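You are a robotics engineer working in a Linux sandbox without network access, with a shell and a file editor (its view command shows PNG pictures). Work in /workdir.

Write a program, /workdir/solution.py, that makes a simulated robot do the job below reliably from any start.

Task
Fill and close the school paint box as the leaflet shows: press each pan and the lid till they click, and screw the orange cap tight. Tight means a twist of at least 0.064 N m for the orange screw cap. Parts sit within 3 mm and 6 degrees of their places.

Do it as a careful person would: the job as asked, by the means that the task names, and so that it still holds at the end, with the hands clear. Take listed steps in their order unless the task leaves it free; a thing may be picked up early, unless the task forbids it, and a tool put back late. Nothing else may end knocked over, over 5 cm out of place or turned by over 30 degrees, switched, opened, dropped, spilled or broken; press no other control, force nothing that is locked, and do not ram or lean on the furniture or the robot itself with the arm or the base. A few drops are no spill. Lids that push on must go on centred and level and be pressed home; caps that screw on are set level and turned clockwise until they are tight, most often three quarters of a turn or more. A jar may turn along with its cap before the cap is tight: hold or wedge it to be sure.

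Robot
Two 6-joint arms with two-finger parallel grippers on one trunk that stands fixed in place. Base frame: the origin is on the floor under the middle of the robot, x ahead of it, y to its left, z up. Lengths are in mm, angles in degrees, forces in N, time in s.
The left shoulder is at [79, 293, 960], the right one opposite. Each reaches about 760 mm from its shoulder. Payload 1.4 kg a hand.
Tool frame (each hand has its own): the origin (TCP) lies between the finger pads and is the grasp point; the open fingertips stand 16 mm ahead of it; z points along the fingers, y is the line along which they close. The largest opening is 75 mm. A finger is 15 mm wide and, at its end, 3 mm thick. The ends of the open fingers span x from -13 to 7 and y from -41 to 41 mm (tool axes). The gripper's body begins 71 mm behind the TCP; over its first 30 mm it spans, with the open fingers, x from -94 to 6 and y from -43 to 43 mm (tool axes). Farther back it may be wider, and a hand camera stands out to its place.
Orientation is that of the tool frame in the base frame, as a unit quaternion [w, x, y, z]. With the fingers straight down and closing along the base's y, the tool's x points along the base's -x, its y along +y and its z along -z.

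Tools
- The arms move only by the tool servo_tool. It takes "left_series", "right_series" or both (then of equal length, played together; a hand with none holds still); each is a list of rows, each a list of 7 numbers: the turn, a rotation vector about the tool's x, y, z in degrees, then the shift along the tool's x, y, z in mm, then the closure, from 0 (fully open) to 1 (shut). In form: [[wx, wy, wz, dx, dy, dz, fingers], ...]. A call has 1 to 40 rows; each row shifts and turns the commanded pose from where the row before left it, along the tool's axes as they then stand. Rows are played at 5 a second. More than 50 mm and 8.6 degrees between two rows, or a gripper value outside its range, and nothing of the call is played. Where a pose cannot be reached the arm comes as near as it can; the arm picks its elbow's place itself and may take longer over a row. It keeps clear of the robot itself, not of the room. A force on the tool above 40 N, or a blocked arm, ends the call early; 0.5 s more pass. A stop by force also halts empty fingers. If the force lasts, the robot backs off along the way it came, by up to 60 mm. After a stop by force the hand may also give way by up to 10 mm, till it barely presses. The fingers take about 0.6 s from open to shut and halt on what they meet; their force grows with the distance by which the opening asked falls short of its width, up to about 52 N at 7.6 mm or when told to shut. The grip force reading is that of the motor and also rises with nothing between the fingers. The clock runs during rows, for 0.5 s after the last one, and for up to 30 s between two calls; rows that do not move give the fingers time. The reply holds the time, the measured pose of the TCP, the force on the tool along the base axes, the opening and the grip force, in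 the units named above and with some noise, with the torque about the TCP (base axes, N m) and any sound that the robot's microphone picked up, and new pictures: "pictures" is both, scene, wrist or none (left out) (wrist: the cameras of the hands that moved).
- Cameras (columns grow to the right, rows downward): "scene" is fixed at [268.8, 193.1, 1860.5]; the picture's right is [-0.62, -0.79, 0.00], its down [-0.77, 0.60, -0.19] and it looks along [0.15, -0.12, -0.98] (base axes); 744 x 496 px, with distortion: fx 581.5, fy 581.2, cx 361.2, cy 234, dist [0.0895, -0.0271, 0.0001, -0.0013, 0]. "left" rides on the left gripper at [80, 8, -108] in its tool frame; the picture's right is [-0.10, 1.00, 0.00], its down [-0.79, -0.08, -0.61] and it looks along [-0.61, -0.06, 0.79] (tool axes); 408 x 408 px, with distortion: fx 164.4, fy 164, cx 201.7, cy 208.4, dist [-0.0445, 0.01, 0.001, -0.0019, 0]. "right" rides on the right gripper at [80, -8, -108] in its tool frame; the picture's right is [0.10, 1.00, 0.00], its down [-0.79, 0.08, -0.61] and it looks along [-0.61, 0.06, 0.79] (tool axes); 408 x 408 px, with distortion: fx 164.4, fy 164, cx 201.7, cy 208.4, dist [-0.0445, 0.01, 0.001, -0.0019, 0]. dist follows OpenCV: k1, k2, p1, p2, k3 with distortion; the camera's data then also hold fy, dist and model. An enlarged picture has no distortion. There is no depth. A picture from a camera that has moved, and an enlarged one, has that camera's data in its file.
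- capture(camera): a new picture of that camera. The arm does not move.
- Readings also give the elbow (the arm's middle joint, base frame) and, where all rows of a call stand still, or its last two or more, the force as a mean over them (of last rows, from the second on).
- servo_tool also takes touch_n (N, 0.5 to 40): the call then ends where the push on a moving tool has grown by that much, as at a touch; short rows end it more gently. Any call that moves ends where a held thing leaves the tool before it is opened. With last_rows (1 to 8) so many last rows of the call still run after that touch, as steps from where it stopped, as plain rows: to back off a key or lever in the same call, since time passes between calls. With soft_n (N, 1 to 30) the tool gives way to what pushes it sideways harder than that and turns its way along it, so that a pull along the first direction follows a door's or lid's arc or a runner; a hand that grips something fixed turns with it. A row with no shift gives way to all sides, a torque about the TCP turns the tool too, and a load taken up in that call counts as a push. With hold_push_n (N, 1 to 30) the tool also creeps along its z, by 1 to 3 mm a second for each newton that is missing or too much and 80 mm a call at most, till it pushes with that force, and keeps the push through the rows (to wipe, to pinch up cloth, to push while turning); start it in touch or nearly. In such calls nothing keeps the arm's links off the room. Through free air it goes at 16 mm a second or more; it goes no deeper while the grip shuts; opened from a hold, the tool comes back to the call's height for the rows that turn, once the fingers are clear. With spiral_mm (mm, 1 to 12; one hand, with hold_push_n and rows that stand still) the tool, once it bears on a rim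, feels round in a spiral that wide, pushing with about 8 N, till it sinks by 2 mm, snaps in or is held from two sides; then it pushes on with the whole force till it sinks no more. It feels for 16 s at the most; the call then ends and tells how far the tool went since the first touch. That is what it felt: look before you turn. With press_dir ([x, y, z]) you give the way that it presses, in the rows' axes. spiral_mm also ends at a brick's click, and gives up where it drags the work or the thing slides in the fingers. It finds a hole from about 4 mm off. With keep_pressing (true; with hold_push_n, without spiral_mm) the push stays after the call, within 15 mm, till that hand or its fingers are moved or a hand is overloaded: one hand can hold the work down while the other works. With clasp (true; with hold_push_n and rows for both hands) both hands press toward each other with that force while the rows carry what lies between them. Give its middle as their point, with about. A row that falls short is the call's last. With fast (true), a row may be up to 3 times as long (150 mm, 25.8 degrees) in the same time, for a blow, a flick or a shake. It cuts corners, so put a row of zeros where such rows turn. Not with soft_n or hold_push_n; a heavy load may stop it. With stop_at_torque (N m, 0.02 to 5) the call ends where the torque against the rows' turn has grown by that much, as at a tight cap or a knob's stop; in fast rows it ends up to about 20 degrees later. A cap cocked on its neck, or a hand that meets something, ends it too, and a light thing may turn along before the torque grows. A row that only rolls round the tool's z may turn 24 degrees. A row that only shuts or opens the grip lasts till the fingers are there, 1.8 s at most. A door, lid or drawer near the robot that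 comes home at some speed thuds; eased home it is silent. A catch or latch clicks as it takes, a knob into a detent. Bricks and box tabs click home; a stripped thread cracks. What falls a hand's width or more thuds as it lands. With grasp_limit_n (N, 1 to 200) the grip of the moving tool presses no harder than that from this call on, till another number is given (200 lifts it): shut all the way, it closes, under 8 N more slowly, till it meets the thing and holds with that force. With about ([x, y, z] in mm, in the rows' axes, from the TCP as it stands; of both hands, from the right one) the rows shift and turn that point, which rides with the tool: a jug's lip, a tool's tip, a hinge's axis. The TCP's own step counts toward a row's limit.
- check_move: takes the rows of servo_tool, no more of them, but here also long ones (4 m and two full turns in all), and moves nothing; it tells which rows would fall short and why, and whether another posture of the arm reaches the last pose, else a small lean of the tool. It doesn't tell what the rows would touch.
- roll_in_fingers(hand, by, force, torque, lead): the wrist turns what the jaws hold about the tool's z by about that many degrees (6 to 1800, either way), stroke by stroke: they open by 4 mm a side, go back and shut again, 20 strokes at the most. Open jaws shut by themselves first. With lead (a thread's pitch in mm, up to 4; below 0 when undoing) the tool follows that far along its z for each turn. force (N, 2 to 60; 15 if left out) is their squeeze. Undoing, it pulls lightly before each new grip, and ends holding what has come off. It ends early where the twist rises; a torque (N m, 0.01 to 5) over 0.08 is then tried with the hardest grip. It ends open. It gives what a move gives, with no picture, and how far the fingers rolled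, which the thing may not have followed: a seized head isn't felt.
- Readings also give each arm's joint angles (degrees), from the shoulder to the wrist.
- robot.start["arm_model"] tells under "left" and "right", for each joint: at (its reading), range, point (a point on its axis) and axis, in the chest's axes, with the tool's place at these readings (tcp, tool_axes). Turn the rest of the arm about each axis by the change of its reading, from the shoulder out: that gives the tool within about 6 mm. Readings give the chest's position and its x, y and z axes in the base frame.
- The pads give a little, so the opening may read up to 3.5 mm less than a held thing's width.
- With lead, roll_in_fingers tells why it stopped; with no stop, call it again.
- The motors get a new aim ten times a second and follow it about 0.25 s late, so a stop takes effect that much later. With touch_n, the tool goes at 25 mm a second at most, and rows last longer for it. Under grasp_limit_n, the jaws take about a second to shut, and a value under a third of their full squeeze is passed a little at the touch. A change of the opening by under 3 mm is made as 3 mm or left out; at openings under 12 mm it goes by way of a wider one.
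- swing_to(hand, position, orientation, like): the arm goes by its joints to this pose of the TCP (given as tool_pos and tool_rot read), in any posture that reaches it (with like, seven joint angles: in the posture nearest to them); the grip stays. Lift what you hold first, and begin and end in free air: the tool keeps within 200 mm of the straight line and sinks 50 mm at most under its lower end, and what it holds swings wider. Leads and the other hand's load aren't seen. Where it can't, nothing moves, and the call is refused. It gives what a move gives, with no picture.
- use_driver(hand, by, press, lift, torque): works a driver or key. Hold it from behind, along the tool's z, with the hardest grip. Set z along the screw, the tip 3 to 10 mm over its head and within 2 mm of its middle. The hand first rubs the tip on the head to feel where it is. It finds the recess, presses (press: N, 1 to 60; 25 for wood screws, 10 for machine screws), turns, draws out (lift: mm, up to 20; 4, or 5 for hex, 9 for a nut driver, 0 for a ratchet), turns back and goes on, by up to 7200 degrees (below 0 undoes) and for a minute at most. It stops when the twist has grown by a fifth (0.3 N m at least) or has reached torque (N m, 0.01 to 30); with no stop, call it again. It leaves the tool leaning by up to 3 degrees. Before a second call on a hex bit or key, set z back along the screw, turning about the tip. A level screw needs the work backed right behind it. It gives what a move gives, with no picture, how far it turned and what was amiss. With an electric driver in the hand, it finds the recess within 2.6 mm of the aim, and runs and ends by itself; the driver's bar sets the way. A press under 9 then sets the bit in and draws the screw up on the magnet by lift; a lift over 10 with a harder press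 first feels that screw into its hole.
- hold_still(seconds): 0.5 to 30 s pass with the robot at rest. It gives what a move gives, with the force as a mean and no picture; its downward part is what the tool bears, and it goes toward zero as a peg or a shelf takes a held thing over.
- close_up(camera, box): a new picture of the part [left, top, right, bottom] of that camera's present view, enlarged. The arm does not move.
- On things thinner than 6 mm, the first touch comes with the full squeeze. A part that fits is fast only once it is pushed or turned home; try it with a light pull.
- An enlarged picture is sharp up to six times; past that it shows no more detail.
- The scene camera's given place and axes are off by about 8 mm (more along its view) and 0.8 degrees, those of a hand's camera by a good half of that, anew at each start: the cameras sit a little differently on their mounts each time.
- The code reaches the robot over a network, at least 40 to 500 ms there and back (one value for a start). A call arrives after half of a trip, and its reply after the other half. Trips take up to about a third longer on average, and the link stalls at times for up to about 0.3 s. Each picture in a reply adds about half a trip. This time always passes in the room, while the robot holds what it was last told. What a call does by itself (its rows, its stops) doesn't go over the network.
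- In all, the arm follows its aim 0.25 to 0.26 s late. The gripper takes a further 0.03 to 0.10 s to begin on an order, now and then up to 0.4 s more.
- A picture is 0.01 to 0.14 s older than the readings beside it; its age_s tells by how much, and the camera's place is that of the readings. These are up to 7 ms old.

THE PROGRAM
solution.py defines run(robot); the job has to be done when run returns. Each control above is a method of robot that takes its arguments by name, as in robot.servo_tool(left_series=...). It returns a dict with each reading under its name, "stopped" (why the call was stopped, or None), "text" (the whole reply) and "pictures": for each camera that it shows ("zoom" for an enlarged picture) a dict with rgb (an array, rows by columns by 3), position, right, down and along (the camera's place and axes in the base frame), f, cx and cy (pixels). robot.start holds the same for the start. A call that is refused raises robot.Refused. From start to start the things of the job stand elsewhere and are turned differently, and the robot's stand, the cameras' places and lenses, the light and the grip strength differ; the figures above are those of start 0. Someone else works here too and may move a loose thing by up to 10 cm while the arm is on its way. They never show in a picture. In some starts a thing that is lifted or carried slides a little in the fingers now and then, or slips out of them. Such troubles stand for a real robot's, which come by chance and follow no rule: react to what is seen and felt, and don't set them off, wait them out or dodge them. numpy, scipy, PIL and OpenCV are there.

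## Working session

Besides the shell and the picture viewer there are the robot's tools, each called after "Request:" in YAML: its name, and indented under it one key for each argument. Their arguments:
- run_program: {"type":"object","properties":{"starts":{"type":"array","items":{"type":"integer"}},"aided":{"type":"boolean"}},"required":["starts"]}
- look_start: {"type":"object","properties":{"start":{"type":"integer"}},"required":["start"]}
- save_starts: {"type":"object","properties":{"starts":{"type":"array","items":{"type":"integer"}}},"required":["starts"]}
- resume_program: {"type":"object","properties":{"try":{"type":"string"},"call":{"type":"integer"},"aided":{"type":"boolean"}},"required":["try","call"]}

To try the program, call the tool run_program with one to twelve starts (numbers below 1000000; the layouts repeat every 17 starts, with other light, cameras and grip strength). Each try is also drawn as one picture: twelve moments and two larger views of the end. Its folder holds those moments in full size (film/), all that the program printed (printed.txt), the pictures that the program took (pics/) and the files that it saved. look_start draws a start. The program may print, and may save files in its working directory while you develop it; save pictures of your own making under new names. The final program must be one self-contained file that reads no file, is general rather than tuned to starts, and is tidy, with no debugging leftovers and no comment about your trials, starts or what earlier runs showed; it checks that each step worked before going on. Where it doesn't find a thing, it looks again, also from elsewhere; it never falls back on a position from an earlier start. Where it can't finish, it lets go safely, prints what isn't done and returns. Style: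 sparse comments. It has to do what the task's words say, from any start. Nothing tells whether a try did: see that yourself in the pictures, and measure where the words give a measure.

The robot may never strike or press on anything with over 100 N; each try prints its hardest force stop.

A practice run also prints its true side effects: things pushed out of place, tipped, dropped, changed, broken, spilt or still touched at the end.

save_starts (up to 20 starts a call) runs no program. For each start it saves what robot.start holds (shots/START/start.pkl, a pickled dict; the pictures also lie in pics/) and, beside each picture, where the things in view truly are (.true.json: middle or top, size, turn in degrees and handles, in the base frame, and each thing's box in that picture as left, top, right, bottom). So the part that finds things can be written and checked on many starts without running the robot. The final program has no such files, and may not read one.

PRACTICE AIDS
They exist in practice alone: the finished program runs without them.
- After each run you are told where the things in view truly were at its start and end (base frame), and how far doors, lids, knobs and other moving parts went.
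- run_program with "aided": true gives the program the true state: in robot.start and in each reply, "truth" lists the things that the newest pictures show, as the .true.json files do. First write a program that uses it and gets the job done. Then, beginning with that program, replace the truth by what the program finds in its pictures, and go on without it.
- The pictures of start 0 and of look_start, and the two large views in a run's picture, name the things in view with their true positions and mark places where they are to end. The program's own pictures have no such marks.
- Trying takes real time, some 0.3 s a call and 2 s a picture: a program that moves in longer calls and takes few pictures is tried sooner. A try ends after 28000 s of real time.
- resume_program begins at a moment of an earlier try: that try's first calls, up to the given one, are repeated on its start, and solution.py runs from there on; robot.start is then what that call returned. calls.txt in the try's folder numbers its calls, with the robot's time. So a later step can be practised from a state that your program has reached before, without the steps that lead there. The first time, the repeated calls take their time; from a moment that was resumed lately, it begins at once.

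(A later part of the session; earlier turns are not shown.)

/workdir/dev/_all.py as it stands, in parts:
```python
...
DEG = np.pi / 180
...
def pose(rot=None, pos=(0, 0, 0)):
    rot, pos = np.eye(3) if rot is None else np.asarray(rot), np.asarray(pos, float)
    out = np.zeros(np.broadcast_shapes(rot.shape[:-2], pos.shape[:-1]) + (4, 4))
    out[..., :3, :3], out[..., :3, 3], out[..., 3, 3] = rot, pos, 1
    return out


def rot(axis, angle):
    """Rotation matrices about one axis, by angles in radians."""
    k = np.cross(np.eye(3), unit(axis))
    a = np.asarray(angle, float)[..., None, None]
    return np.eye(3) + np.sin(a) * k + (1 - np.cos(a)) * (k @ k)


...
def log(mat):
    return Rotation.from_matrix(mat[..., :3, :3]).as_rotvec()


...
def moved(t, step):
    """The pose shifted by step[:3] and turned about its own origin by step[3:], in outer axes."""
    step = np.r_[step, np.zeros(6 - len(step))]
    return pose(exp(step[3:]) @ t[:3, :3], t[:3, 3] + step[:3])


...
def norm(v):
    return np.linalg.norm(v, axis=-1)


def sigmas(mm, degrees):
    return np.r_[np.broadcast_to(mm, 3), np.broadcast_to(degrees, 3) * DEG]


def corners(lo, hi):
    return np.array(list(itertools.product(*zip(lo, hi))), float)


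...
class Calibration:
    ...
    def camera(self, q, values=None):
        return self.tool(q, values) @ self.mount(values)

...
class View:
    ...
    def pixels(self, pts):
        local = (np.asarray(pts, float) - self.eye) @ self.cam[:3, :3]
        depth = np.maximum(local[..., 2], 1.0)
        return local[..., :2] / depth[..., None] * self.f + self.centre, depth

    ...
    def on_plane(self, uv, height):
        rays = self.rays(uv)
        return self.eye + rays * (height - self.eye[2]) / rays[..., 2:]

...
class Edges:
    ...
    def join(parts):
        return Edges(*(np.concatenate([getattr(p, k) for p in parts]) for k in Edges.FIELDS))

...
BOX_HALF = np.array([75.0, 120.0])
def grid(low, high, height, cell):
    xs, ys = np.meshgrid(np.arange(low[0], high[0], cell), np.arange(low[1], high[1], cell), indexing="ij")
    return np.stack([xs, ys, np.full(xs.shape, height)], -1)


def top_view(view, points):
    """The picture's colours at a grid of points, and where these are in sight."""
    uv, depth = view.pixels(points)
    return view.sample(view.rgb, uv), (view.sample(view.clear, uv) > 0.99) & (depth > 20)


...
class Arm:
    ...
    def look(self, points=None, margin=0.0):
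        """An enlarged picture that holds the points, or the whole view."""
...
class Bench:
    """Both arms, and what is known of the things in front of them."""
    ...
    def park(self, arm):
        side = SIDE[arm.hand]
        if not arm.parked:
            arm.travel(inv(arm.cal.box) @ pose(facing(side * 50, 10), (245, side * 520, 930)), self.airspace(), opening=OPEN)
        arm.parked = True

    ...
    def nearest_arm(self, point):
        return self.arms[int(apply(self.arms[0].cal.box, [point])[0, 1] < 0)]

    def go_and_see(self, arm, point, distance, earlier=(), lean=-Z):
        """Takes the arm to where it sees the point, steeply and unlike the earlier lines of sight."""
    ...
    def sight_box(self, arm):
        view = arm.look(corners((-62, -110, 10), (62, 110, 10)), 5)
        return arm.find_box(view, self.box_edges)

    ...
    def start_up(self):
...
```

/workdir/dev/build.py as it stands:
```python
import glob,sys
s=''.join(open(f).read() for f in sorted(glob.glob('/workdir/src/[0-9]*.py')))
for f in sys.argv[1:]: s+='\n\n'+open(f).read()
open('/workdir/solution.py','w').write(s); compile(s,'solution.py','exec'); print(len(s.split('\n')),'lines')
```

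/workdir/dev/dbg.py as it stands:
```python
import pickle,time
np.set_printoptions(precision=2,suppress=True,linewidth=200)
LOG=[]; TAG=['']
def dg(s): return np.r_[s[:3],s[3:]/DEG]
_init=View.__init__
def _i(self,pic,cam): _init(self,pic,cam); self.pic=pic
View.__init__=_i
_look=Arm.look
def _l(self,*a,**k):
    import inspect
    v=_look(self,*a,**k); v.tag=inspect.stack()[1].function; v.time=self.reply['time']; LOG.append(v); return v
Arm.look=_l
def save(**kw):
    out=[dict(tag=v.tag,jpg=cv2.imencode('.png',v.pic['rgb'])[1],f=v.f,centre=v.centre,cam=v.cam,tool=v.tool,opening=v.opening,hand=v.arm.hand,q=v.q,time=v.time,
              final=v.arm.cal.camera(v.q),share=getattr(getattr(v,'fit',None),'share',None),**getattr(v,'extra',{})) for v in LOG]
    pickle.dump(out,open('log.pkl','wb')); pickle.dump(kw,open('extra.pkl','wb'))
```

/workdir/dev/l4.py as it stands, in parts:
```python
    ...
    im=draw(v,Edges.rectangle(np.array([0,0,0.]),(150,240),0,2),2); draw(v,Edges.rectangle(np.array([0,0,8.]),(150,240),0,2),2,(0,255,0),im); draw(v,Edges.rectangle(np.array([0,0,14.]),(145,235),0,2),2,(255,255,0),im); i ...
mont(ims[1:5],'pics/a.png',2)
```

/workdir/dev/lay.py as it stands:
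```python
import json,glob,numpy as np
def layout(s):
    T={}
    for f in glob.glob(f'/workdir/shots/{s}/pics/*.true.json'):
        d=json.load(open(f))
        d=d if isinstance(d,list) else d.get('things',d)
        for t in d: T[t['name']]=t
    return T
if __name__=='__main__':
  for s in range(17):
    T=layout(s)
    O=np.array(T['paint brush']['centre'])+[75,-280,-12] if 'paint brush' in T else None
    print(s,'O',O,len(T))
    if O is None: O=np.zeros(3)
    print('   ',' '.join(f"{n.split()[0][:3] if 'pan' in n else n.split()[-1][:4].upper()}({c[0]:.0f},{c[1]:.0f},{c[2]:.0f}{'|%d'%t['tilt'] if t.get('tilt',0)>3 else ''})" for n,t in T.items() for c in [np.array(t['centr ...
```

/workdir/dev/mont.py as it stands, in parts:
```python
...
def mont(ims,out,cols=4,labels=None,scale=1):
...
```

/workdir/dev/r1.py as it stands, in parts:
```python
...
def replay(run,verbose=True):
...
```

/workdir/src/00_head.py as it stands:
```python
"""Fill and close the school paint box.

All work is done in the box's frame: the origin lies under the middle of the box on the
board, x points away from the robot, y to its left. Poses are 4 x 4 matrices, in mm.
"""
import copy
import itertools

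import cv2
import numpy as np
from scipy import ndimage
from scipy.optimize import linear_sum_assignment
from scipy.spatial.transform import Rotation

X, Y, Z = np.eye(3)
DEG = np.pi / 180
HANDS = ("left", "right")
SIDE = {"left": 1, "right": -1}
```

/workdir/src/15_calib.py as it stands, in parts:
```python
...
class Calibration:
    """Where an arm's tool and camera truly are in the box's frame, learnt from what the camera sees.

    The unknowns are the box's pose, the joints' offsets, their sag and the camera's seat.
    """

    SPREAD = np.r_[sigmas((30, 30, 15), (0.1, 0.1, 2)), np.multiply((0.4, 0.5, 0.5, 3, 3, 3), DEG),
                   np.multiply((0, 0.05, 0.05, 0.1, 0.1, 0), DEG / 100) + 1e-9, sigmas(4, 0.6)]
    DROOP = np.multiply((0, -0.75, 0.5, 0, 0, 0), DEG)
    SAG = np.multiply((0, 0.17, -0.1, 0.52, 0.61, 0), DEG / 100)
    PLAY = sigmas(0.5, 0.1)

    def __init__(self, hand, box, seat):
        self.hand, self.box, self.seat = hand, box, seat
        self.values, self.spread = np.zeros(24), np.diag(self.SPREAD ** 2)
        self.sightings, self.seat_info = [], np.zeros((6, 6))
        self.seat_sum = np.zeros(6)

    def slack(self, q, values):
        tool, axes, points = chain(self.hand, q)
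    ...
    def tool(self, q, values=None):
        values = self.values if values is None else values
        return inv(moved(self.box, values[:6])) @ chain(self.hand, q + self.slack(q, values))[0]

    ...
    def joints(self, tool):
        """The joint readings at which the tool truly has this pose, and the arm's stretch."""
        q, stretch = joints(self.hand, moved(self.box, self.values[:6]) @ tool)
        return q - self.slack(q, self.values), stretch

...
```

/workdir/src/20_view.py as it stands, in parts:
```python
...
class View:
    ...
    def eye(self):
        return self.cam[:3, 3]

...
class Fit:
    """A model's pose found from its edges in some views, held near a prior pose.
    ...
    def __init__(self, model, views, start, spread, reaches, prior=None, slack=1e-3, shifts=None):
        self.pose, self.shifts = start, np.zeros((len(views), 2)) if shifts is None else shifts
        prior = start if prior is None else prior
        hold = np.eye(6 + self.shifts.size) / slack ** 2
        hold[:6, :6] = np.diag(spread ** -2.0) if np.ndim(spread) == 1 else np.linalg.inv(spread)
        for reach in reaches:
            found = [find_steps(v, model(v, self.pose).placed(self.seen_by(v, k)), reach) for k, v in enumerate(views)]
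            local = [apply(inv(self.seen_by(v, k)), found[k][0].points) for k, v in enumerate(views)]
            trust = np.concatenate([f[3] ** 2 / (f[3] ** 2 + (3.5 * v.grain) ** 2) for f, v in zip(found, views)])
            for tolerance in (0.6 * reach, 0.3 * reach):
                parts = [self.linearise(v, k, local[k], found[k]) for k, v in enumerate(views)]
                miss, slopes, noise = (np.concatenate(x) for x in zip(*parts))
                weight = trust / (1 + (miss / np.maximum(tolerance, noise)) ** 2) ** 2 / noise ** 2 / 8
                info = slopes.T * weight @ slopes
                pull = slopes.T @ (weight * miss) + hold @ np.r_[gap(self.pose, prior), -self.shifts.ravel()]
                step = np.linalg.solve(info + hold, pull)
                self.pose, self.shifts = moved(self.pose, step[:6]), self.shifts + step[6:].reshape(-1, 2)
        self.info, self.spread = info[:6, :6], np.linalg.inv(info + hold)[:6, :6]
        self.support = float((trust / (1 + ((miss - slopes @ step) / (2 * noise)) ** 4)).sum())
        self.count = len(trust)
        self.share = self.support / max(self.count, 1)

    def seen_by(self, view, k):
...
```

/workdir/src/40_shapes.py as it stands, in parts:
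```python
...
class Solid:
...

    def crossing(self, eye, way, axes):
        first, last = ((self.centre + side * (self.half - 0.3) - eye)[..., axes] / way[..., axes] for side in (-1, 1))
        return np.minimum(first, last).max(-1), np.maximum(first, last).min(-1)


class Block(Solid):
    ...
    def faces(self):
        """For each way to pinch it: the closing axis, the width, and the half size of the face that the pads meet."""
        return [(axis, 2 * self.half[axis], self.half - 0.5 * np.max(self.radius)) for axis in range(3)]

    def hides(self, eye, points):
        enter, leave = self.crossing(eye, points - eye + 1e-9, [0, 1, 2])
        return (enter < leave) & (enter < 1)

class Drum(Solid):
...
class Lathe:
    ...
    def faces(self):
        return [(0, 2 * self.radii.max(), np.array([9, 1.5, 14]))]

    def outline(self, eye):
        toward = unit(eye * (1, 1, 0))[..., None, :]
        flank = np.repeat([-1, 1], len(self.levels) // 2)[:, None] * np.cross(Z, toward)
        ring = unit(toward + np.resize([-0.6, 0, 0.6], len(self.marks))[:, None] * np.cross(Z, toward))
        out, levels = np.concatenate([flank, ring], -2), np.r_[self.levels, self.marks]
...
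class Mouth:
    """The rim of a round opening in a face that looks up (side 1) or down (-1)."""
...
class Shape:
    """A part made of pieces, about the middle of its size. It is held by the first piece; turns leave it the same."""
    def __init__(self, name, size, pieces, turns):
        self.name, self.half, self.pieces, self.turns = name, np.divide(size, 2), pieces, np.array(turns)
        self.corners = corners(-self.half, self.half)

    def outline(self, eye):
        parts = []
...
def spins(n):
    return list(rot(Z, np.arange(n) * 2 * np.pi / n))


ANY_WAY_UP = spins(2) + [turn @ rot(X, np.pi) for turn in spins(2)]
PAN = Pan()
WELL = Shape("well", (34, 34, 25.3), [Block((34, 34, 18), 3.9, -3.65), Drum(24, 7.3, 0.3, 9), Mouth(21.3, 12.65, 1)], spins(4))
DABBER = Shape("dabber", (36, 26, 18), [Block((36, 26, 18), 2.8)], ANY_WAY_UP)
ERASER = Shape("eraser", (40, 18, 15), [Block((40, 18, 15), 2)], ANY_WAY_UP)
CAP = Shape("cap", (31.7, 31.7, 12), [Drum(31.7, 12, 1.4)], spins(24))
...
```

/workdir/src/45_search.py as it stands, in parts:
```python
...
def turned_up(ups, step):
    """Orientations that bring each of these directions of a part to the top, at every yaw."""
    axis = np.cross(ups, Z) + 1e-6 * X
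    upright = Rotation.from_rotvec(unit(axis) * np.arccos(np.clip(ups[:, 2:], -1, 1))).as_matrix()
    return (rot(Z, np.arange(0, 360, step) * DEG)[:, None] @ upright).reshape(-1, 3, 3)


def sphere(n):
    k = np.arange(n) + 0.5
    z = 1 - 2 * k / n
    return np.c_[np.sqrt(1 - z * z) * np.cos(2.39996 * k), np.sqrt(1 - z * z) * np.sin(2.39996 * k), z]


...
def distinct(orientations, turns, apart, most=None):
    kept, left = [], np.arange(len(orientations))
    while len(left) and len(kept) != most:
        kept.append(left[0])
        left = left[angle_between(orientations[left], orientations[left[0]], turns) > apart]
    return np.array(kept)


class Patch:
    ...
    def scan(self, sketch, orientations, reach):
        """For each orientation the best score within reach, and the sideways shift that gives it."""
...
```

```bash
cd /workdir && python - <<'E'
s=open('/workdir/src/15_calib.py').read()
s=s.replace("sigmas((30, 30, 15), (0.1, 0.1, 2))","sigmas((30, 30, 15), (0.3, 0.3, 2))")
s=s.replace("    PLAY = sigmas(0.5, 0.1)\n","    LEAN = np.multiply((0, 0, 0, 0, 0.6, 0), DEG)\n    PLAY = sigmas(0.8, 0.13)\n")
s=s.replace("moved(self.box, values[:6])","moved(self.box, self.LEAN + values[:6])").replace("moved(self.box, self.values[:6])","moved(self.box, self.LEAN + self.values[:6])")
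open('/workdir/src/15_calib.py','w').write(s)
E
cat > dev/r4.py <<'E'
from r1 import *
L,arms,O=replay(sys.argv[1],False)
ims=[]
for l in L:
    if 'point' in l:
        p=l['point']; rgb,seen=top_view(l['v'],grid(p[:2]-130,p[:2]+130,5,.8)); rgb=rgb*(.3+.7*seen[...,None]); ims.append(gam(rgb.clip(0,255))[::-1,::-1])
mont(ims[1::2]+ims[::2],'pics/a.png',6,scale=.85)
E
python dev/r4.py runs/019_start11
```

```text
(no output)
```

View /workdir/pics/a.png

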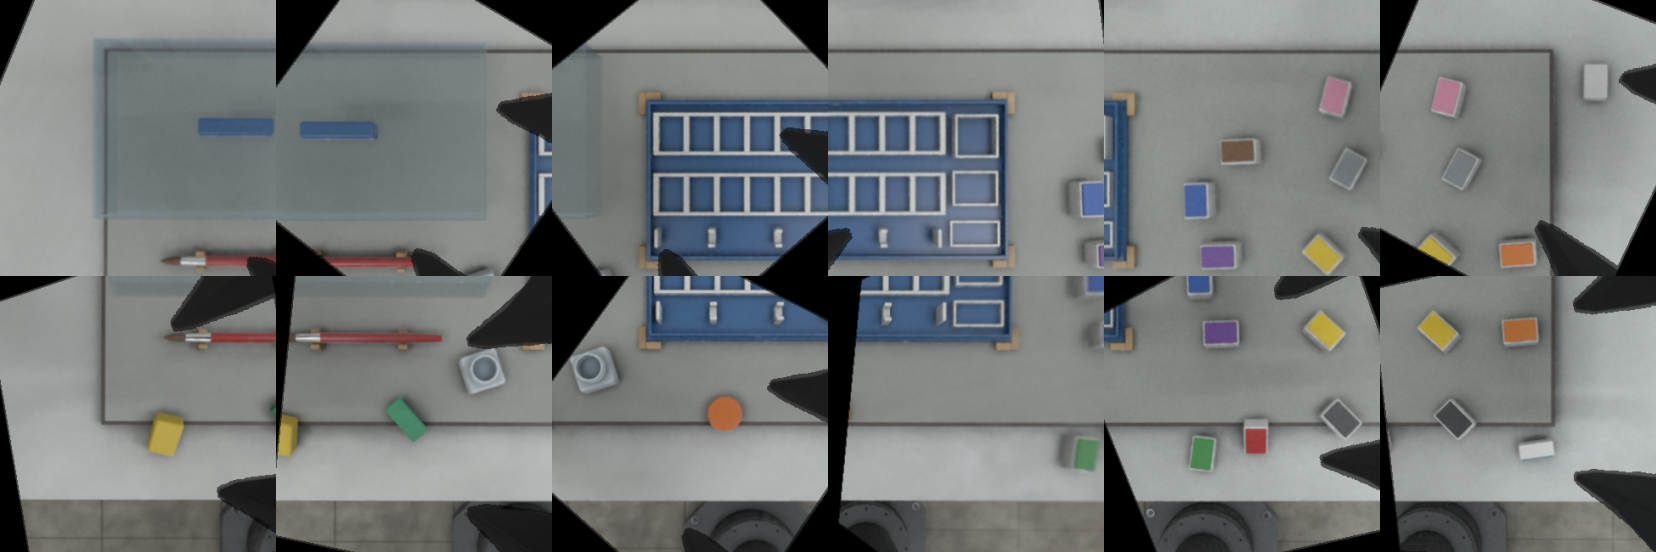

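```bash
cd /workdir && cat > src/46_spot.py <<'E'


def enclosed_spots(view, middle, reach, cell=1.25):
    """Points near the middle that edges surround as they would a small part, each with a score up to 1."""
    points = grid(middle[:2] - reach, middle[:2] + reach, 5, cell)
    rgb, seen = top_view(view, points)
    if not seen.any():
        return []
    seen = ndimage.binary_erosion(seen, iterations=4)
    slopes = np.gradient(cv2.GaussianBlur(np.log(rgb + 12), (0, 0), 0.8), axis=(0, 1))
    whole = np.sqrt((slopes[0] ** 2 + slopes[1] ** 2).sum(-1)) + 1e-9
    floor, sides = max(4 * np.quantile(whole[seen], 0.4), 0.025) if seen.any() else 1, []
    for angle in np.arange(16) * np.pi / 8:
        way = np.array([np.cos(angle), np.sin(angle)])
        across = norm(way[0] * slopes[0] + way[1] * slopes[1])
        clear = (across ** 2 / (across ** 2 + floor ** 2) * (across / whole) ** 2 * seen).astype(np.float32)
        ray = np.zeros((41, 41), np.uint8)
        ray[tuple((20 + np.outer(np.arange(5, 24) / cell, way)).round().astype(int).T)] = 1
        sides.append(cv2.dilate(clear, ray))
    score = cv2.GaussianBlur(np.sort(sides, 0)[:6].mean(0), (0, 0), 4 / cell)
    peaks = (score == ndimage.maximum_filter(score, 25)) & (score > 0.12)
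    return list(zip(score[peaks], points[peaks]))


def streak(view, middle, reach, channel, height):
    """The longest slender patch of strong red (channel 0) or blue (2) outside the box: its length and its pose."""
    points = grid(middle[:2] - reach, middle[:2] + reach, height, 1.0)
    rgb, seen = top_view(view, points)
    if not seen.any():
        return 0, None
    rgb = rgb / np.median(rgb[seen] / rgb[seen].mean(-1, keepdims=True), 0)
    rival = rgb[..., 1:].max(-1) if channel == 0 else rgb[..., 0]
    ground = view.on_plane(view.pixels(points)[0], 5)
    strong = seen & (rgb[..., channel] > 1.5 * rival + 4) & (abs(ground[..., :2]) > BOX_HALF + 6).any(-1)
    labels, count = ndimage.label(ndimage.binary_opening(strong, iterations=2))
    best = 0, None
    for k in range(1, count + 1):
        spots = points[labels == k]
        spread, axes = np.linalg.eigh(np.cov(spots[:, :2].T))
        width, length = np.sqrt(12 * spread)
        if length > max(2.4 * width, 45, best[0]) and width < 28:
            best = length, pose(rot(Z, np.arctan2(axes[1, 1], axes[0, 1])), spots.mean(0))
    return best
E
cat > dev/r5.py <<'E'
from r1 import *
for run in sys.argv[1:]:
    L,arms,O=replay(run,False); T=layout(int(run.split('start')[-1])); S=[]; t=time.time(); st={0:[],2:[]}
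    for l in L:
        if 'point' in l:
            S+=enclosed_spots(l['v'],l['point'],150)
            for c,h in ((0,14),(2,46)):
                n,p=streak(l['v'],l['point'],150,c,h)
                if n: st[c].append((round(n),p[:2,3].round().tolist(),round(log(p)[2]/DEG)))
    print(run,round(time.time()-t,1),st); S.sort(key=lambda s:-s[0]); K=[]
    for s,p in S:
        if (abs(p[:2])>BOX_HALF+12).any() and p[0]>-250 and all(norm(p-k)>22 for _,k in K): K.append((s,p))
    out=[]; left=set(T)
    for s,p in K:
        d,n=min((norm((np.array(t['centre'])-O-p)[:2]),n) for n,t in T.items()); 
        if d<18: left.discard(n)
        out.append(f"{s:.2f}:{n[:4]}{d:.0f}" if d<18 else f"{s:.2f}:({p[0]:.0f},{p[1]:.0f})")
    print(' '.join(out),left)
E
python dev/r5.py runs/019_*
```

```text
runs/019_start11 1.5 {0: [(63, [-76.0, 280.0], 90), (106, [-76.0, 261.0], 90), (75, [-75.0, 267.0], 89)], 2: [(59, [43.0, 283.0], 90), (60, [42.0, 285.0], 90)]}
0.85:squa7 0.83:(-145,48) 0.76:yell1 0.75:red 4 0.72:blac2 0.71:blue2 0.70:whit3 0.70:yell2 0.68:oran1 0.68:gree1 0.68:grey1 0.67:purp1 0.66:pink2 0.65:brow3 0.63:teal2 0.59:(-74,329) 0.57:gree0 0.47:(-241,399) 0.46:(-244,324) 0.44:(-244,351) 0.42:(-242,290) 0.41:(-242,426) 0.39:(-245,214) 0.39:(-245,466) 0.38:(-244,-18) 0.38:(-242,-329) 0.38:(-236,76) 0.38:(-239,-358) 0.36:(-244,-224) 0.36:(-240,-66) 0.35:(-246,22) 0.34:(-240,-299) 0.34:(-245,244) 0.34:(-240,-185) 0.33:(111,409) 0.33:(50,261) 0.33:(50,312) 0.33:(-245,-400) 0.33:(-238,-254) 0.32:(-81,239) 0.30:(-242,-145) 0.30:(-240,138) 0.28:(-249,109) 0.24:(-139,-418) 0.24:(29,-252) 0.22:(-22,411) 0.20:(124,360) 0.19:(-160,-285) 0.18:(-48,414) 0.17:(16,-416) 0.16:pain17 0.16:(122,174) 0.15:(-50,251) 0.14:(-29,174) 0.14:(-158,208) 0.14:(-21,-424) 0.13:(49,408) 0.12:(-106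,-416) 0.12:(-86,149) set()
runs/019_start13 1.2 {0: [(79, [-76.0, 273.0], 90), (106, [-76.0, 261.0], 90), (86, [-76.0, 252.0], 90)], 2: [(48, [41.0, 290.0], 89), (58, [41.0, 283.0], 90)]}
0.87:(-146,122) 0.84:squa11 0.81:pink3 0.79:purp1 0.76:gree3 0.75:red 1 0.75:blac2 0.75:brow2 0.74:blue2 0.73:teal2 0.72:oran2 0.72:yell2 0.70:(-76,322) 0.66:whit2 0.66:yell2 0.65:grey2 0.53:gree2 0.53:(-249,-214) 0.52:(-246,394) 0.49:(-246,90) 0.47:(-238,119) 0.46:(-239,424) 0.46:(-241,48) 0.46:(-239,225) 0.43:(-239,-154) 0.43:(-242,326) 0.42:(-240,-80) 0.42:(-239,159) 0.41:(-246,-131) 0.41:(-75,222) 0.40:(-244,274) 0.40:(45,299) 0.39:(112,130) 0.37:(-248,-274) 0.37:(-239,-10) 0.36:(106,419) 0.35:(-239,494) 0.35:(-244,462) 0.31:(42,265) 0.29:(168,-209) 0.28:(-164,-180) 0.26:(-80,251) 0.25:(-239,-465) 0.18:(-54,416) 0.17:(-238,-190) 0.16:(-10,419) 0.15:(-28,385) 0.14:(40,421) 0.13:(-89,416) 0.13:(-126,200) 0.13:(-28,340) 0.13:(-159,-35) 0.12:(-84,-419) {'paint brush'}
runs/019_start14 1.3 {0: [(70, [-78.0, 277.0], 89), (106, [-77.0, 263.0], 90), (78, [-75.0, 267.0], 90)], 2: [(60, [42.0, 281.0], 90), (59, [41.0, 284.0], 90), (56, [186.0, -54.0], 93)]}
0.84:(-145,111) 0.83:brow3 0.76:blac2 0.75:red 1 0.75:purp1 0.74:blue3 0.74:gree2 0.73:teal2 0.72:whit2 0.71:yell1 0.70:pink2 0.67:grey2 0.66:oran1 0.60:(-78,322) 0.60:yell1 0.57:squa6 0.53:gree1 0.48:(-241,-131) 0.44:(-244,328) 0.44:(-170,-290) 0.42:(-246,-106) 0.41:(-241,-344) 0.40:(-239,-214) 0.39:(168,235) 0.39:(-208,366) 0.37:(-246,-176) 0.37:(-249,26) 0.37:(-239,-239) 0.36:(-241,292) 0.34:(-240,91) 0.34:(-239,201) 0.33:(-82,240) 0.33:(44,295) 0.32:(42,321) 0.31:(-242,-315) 0.31:(-248,244) 0.31:(-240,138) 0.30:(42,270) 0.25:(154,260) 0.25:(162,-152) 0.25:(111,410) 0.23:(-25,-420) 0.22:(168,52) 0.22:(-238,-461) 0.21:(-139,-419) 0.19:(168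,-32) 0.16:(132,166) 0.14:(-29,392) 0.14:(134,275) 0.13:(-72,-420) 0.13:(168,-10) 0.13:(24,415) 0.12:(-29,172) 0.12:(168,-115) 0.12:(-48,299) {'paint brush'}
runs/019_start5 1.3 {0: [(55, [-76.0, 284.0], 90), (70, [-75.0, 277.0], 89), (106, [-75.0, 261.0], 90), (105, [-76.0, 263.0], 90)], 2: [(60, [42.0, 282.0], 90), (60, [41.0, 285.0], 90)]}
0.83:(-119,2) 0.79:purp2 0.78:blac3 0.77:oran2 0.76:red 2 0.76:squa5 0.75:brow5 0.74:gree1 0.72:pink3 0.71:yell4 0.70:blue3 0.69:teal2 0.68:whit1 0.65:(-75,322) 0.63:grey2 0.61:yell3 0.55:(-240,-229) 0.47:(-241,-335) 0.47:(-241,155) 0.46:gree1 0.45:(-241,-256) 0.44:(-242,-22) 0.44:(-244,76) 0.42:(-242,185) 0.42:(-246,-89) 0.42:(-240,-124) 0.40:(-242,-368) 0.38:(-71,241) 0.35:(-245,412) 0.35:(-241,104) 0.34:(44,294) 0.32:(-242,438) 0.30:(-242,286) 0.28:(41,251) 0.28:(-242,-408) 0.25:(-138,-418) 0.25:(41,321) 0.24:(110,412) 0.23:(110,-415) 0.23:(-241,244) 0.21:(-141,416) 0.19:(-24,396) 0.16:(32,-419) 0.16:(-39,346) 0.16:(-21,288) 0.14:(-55,416) 0.14:(69,-418) 0.14:(168,-50) 0.13:(-9,415) 0.13:(-164,252) 0.12:(168,329) {'paint brush'}
numpy/_core/_methods.py:134: RuntimeWarning: overflow encountered in reduce
  ret = umr_sum(arr, axis, dtype, out, keepdims, where=where)
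```

```bash
cd /workdir && python - <<'E'
s=open('/workdir/src/40_shapes.py').read()
s=s.replace('''    def crossing(self, eye, way, axes):''','''    def hull(self):
        return self.base + self.a * np.max(self.radius) + self.b * np.max(self.radius)

    def crossing(self, eye, way, axes):''')
s=s.replace('''        return [(axis, 2 * self.half[axis], self.half - 0.5 * np.max(self.radius)) for axis in range(3)]
''','''        return [(axis, 2 * self.half[axis], self.half - 0.5 * np.max(self.radius)) for axis in range(3)]

    def hull(self):
        return self.centre + corners(-self.half, self.half)
''')
s=s.replace('''        return [(0, 2 * self.radii.max(), np.array([9, 1.5, 14]))]
''','''        return [(0, 2 * self.radii.max(), np.array([9, 1.5, 14]))]

    def hull(self):
        half = np.array([self.radii.max(), self.radii.max(), self.heights[-1]])
        return corners(-half, half)
''')
s=s.replace('''        self.corners = corners(-self.half, self.half)
''','''        self.corners = corners(-self.half, self.half)
        self.hulls = [piece.hull() for piece in pieces if not isinstance(piece, Mouth)]
''')
open('/workdir/src/40_shapes.py','w').write(s)
s=open('/workdir/src/45_search.py').read()
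s+='''

@functools.cache
def orientations_of(sketch):
    """All ways in which a part can lie, and a factor that favours the flat ones."""
    flat = turned_up(np.r_[np.eye(3), -np.eye(3)], 7.5)
    every = np.r_[flat, turned_up(sphere(230), 360 / 27)]
    kept = distinct(every, sketch.turns, 5 * DEG)
    return every[kept], 1 + 0.08 * (kept < len(flat))


SKETCHES = {shape: Shape(shape.name, 2 * shape.half, pieces, turns) for shape, pieces, turns in (
    (PAN, [Block((21.5, 31.5, 14.2), 1, 0, 4.5)], ANY_WAY_UP),
    (WELL, [Block((34, 34, 18), 3.9, -3.65, 5), Drum(24, 7.3, 0.3, 9, 5), Mouth(21.3, 12.65, 1, 5)], spins(4)),
    (DABBER, [Block((36, 26, 18), 2.8, 0, 4.5)], ANY_WAY_UP),
    (ERASER, [Block((40, 18, 15), 2, 0, 4.5)], ANY_WAY_UP),
    (CAP, [Drum(31.7, 12, 1.4, 0, 4)], spins(24) + [turn @ rot(X, np.pi) for turn in spins(24)]))}


def search(shape, views, patches, reach=9.0):
    """The best fit of a shape that lies any way up near the patches' point."""
    sketch = SKETCHES[shape]
    ways, favour = orientations_of(sketch)
    scores, shifts = map(np.array, zip(*(patch.scan(sketch, ways, reach) for patch in patches)))
    order, fits = np.argsort(-scores.sum(0) * favour), []
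    axes = np.array([patch.axes for patch in patches])
    for k in order[distinct(ways[order], sketch.turns, 20 * DEG, 5)]:
        seen = np.einsum("vij,vj->vi", axes, shifts[:, k])
        shift = np.linalg.lstsq(np.r_[axes.reshape(-1, 3), 0.15 * np.eye(3)], np.r_[seen.ravel(), 0, 0, 0])[0]
        rest = np.array([(s - a.T @ a @ shift) @ v.cam[:3, :2] for s, a, v in zip(shifts[:, k], axes, views)])
        for flip in (np.eye(3), rot(X, np.pi))[:1 + (shape is PAN)]:
            fits.append(Fit(shape.edges, views, pose(ways[k] @ flip, patches[0].point + shift), sigmas(5, 10),
                            (2.5, 1.5, 1, 0.7), slack=1.5, shifts=rest))
    return max(fits, key=lambda fit: fit.merit)
'''
open('/workdir/src/45_search.py','w').write(s)
s=open('/workdir/src/20_view.py').read()
s=s.replace("        self.share = self.support / max(self.count, 1)\n","        self.share, self.merit = self.support / max(self.count, 1), self.support - 0.4 * self.count\n")
open('/workdir/src/20_view.py','w').write(s)
s=open('/workdir/src/00_head.py').read()
s=s.replace("import itertools\n","import functools\nimport itertools\n")
open('/workdir/src/00_head.py','w').write(s)
E
cat > dev/y2.py <<'E'
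def run(robot):
    t0=time.process_time()
    b=Bench(robot); b.start_up(); tiles=[]
    for y in (380,230,80,-80,-230,-380):
        for x in (-145,40):
            p=np.array([x,y,0.]); a=b.nearest_arm(p); s=b.go_and_see(a,p,300); b.sight_box(a); v=a.look(p,125); v.extra=dict(point=p); tiles.append((v,p))
    for v,p in tiles: v.cam=v.arm.cal.camera(v.q)
    S=sorted([s for v,p in tiles for s in enclosed_spots(v,p,150)],key=lambda s:-s[0]); K=[]
    for s,p in S:
        if (abs(p[:2])>BOX_HALF+12).any() and p[0]>-232 and all(norm(p-k)>24 for k in K): K.append(p)
    K=sorted(K[:18],key=lambda p:p[1])
    for n,p in enumerate(K):
        a=b.nearest_arm(p); e=[]
        for k in range(2):
            e.append(b.go_and_see(a,p,180,e)); v=a.look(p,36); v.extra=dict(spot=p,n=n)
    for name,c,h,rad in (('brush',0,14,100),('lid',2,46,150)):
        n,P=max((streak(v,p,150,c,h) for v,p in tiles),key=lambda s:s[0]); e=[]
        if not n: print('no',name); continue
        for k in range(2):
            a=b.nearest_arm(P[:3,3]); e.append(b.go_and_see(a,P[:3,3],rad*2,e)); v=a.look(P[:3,3],rad); v.extra=dict(long=name,P=P)
    for a in b.arms: b.park(a)
    save()
E
python dev/build.py dev/dbg.py dev/y2.py
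```

```text
1276 lines
```

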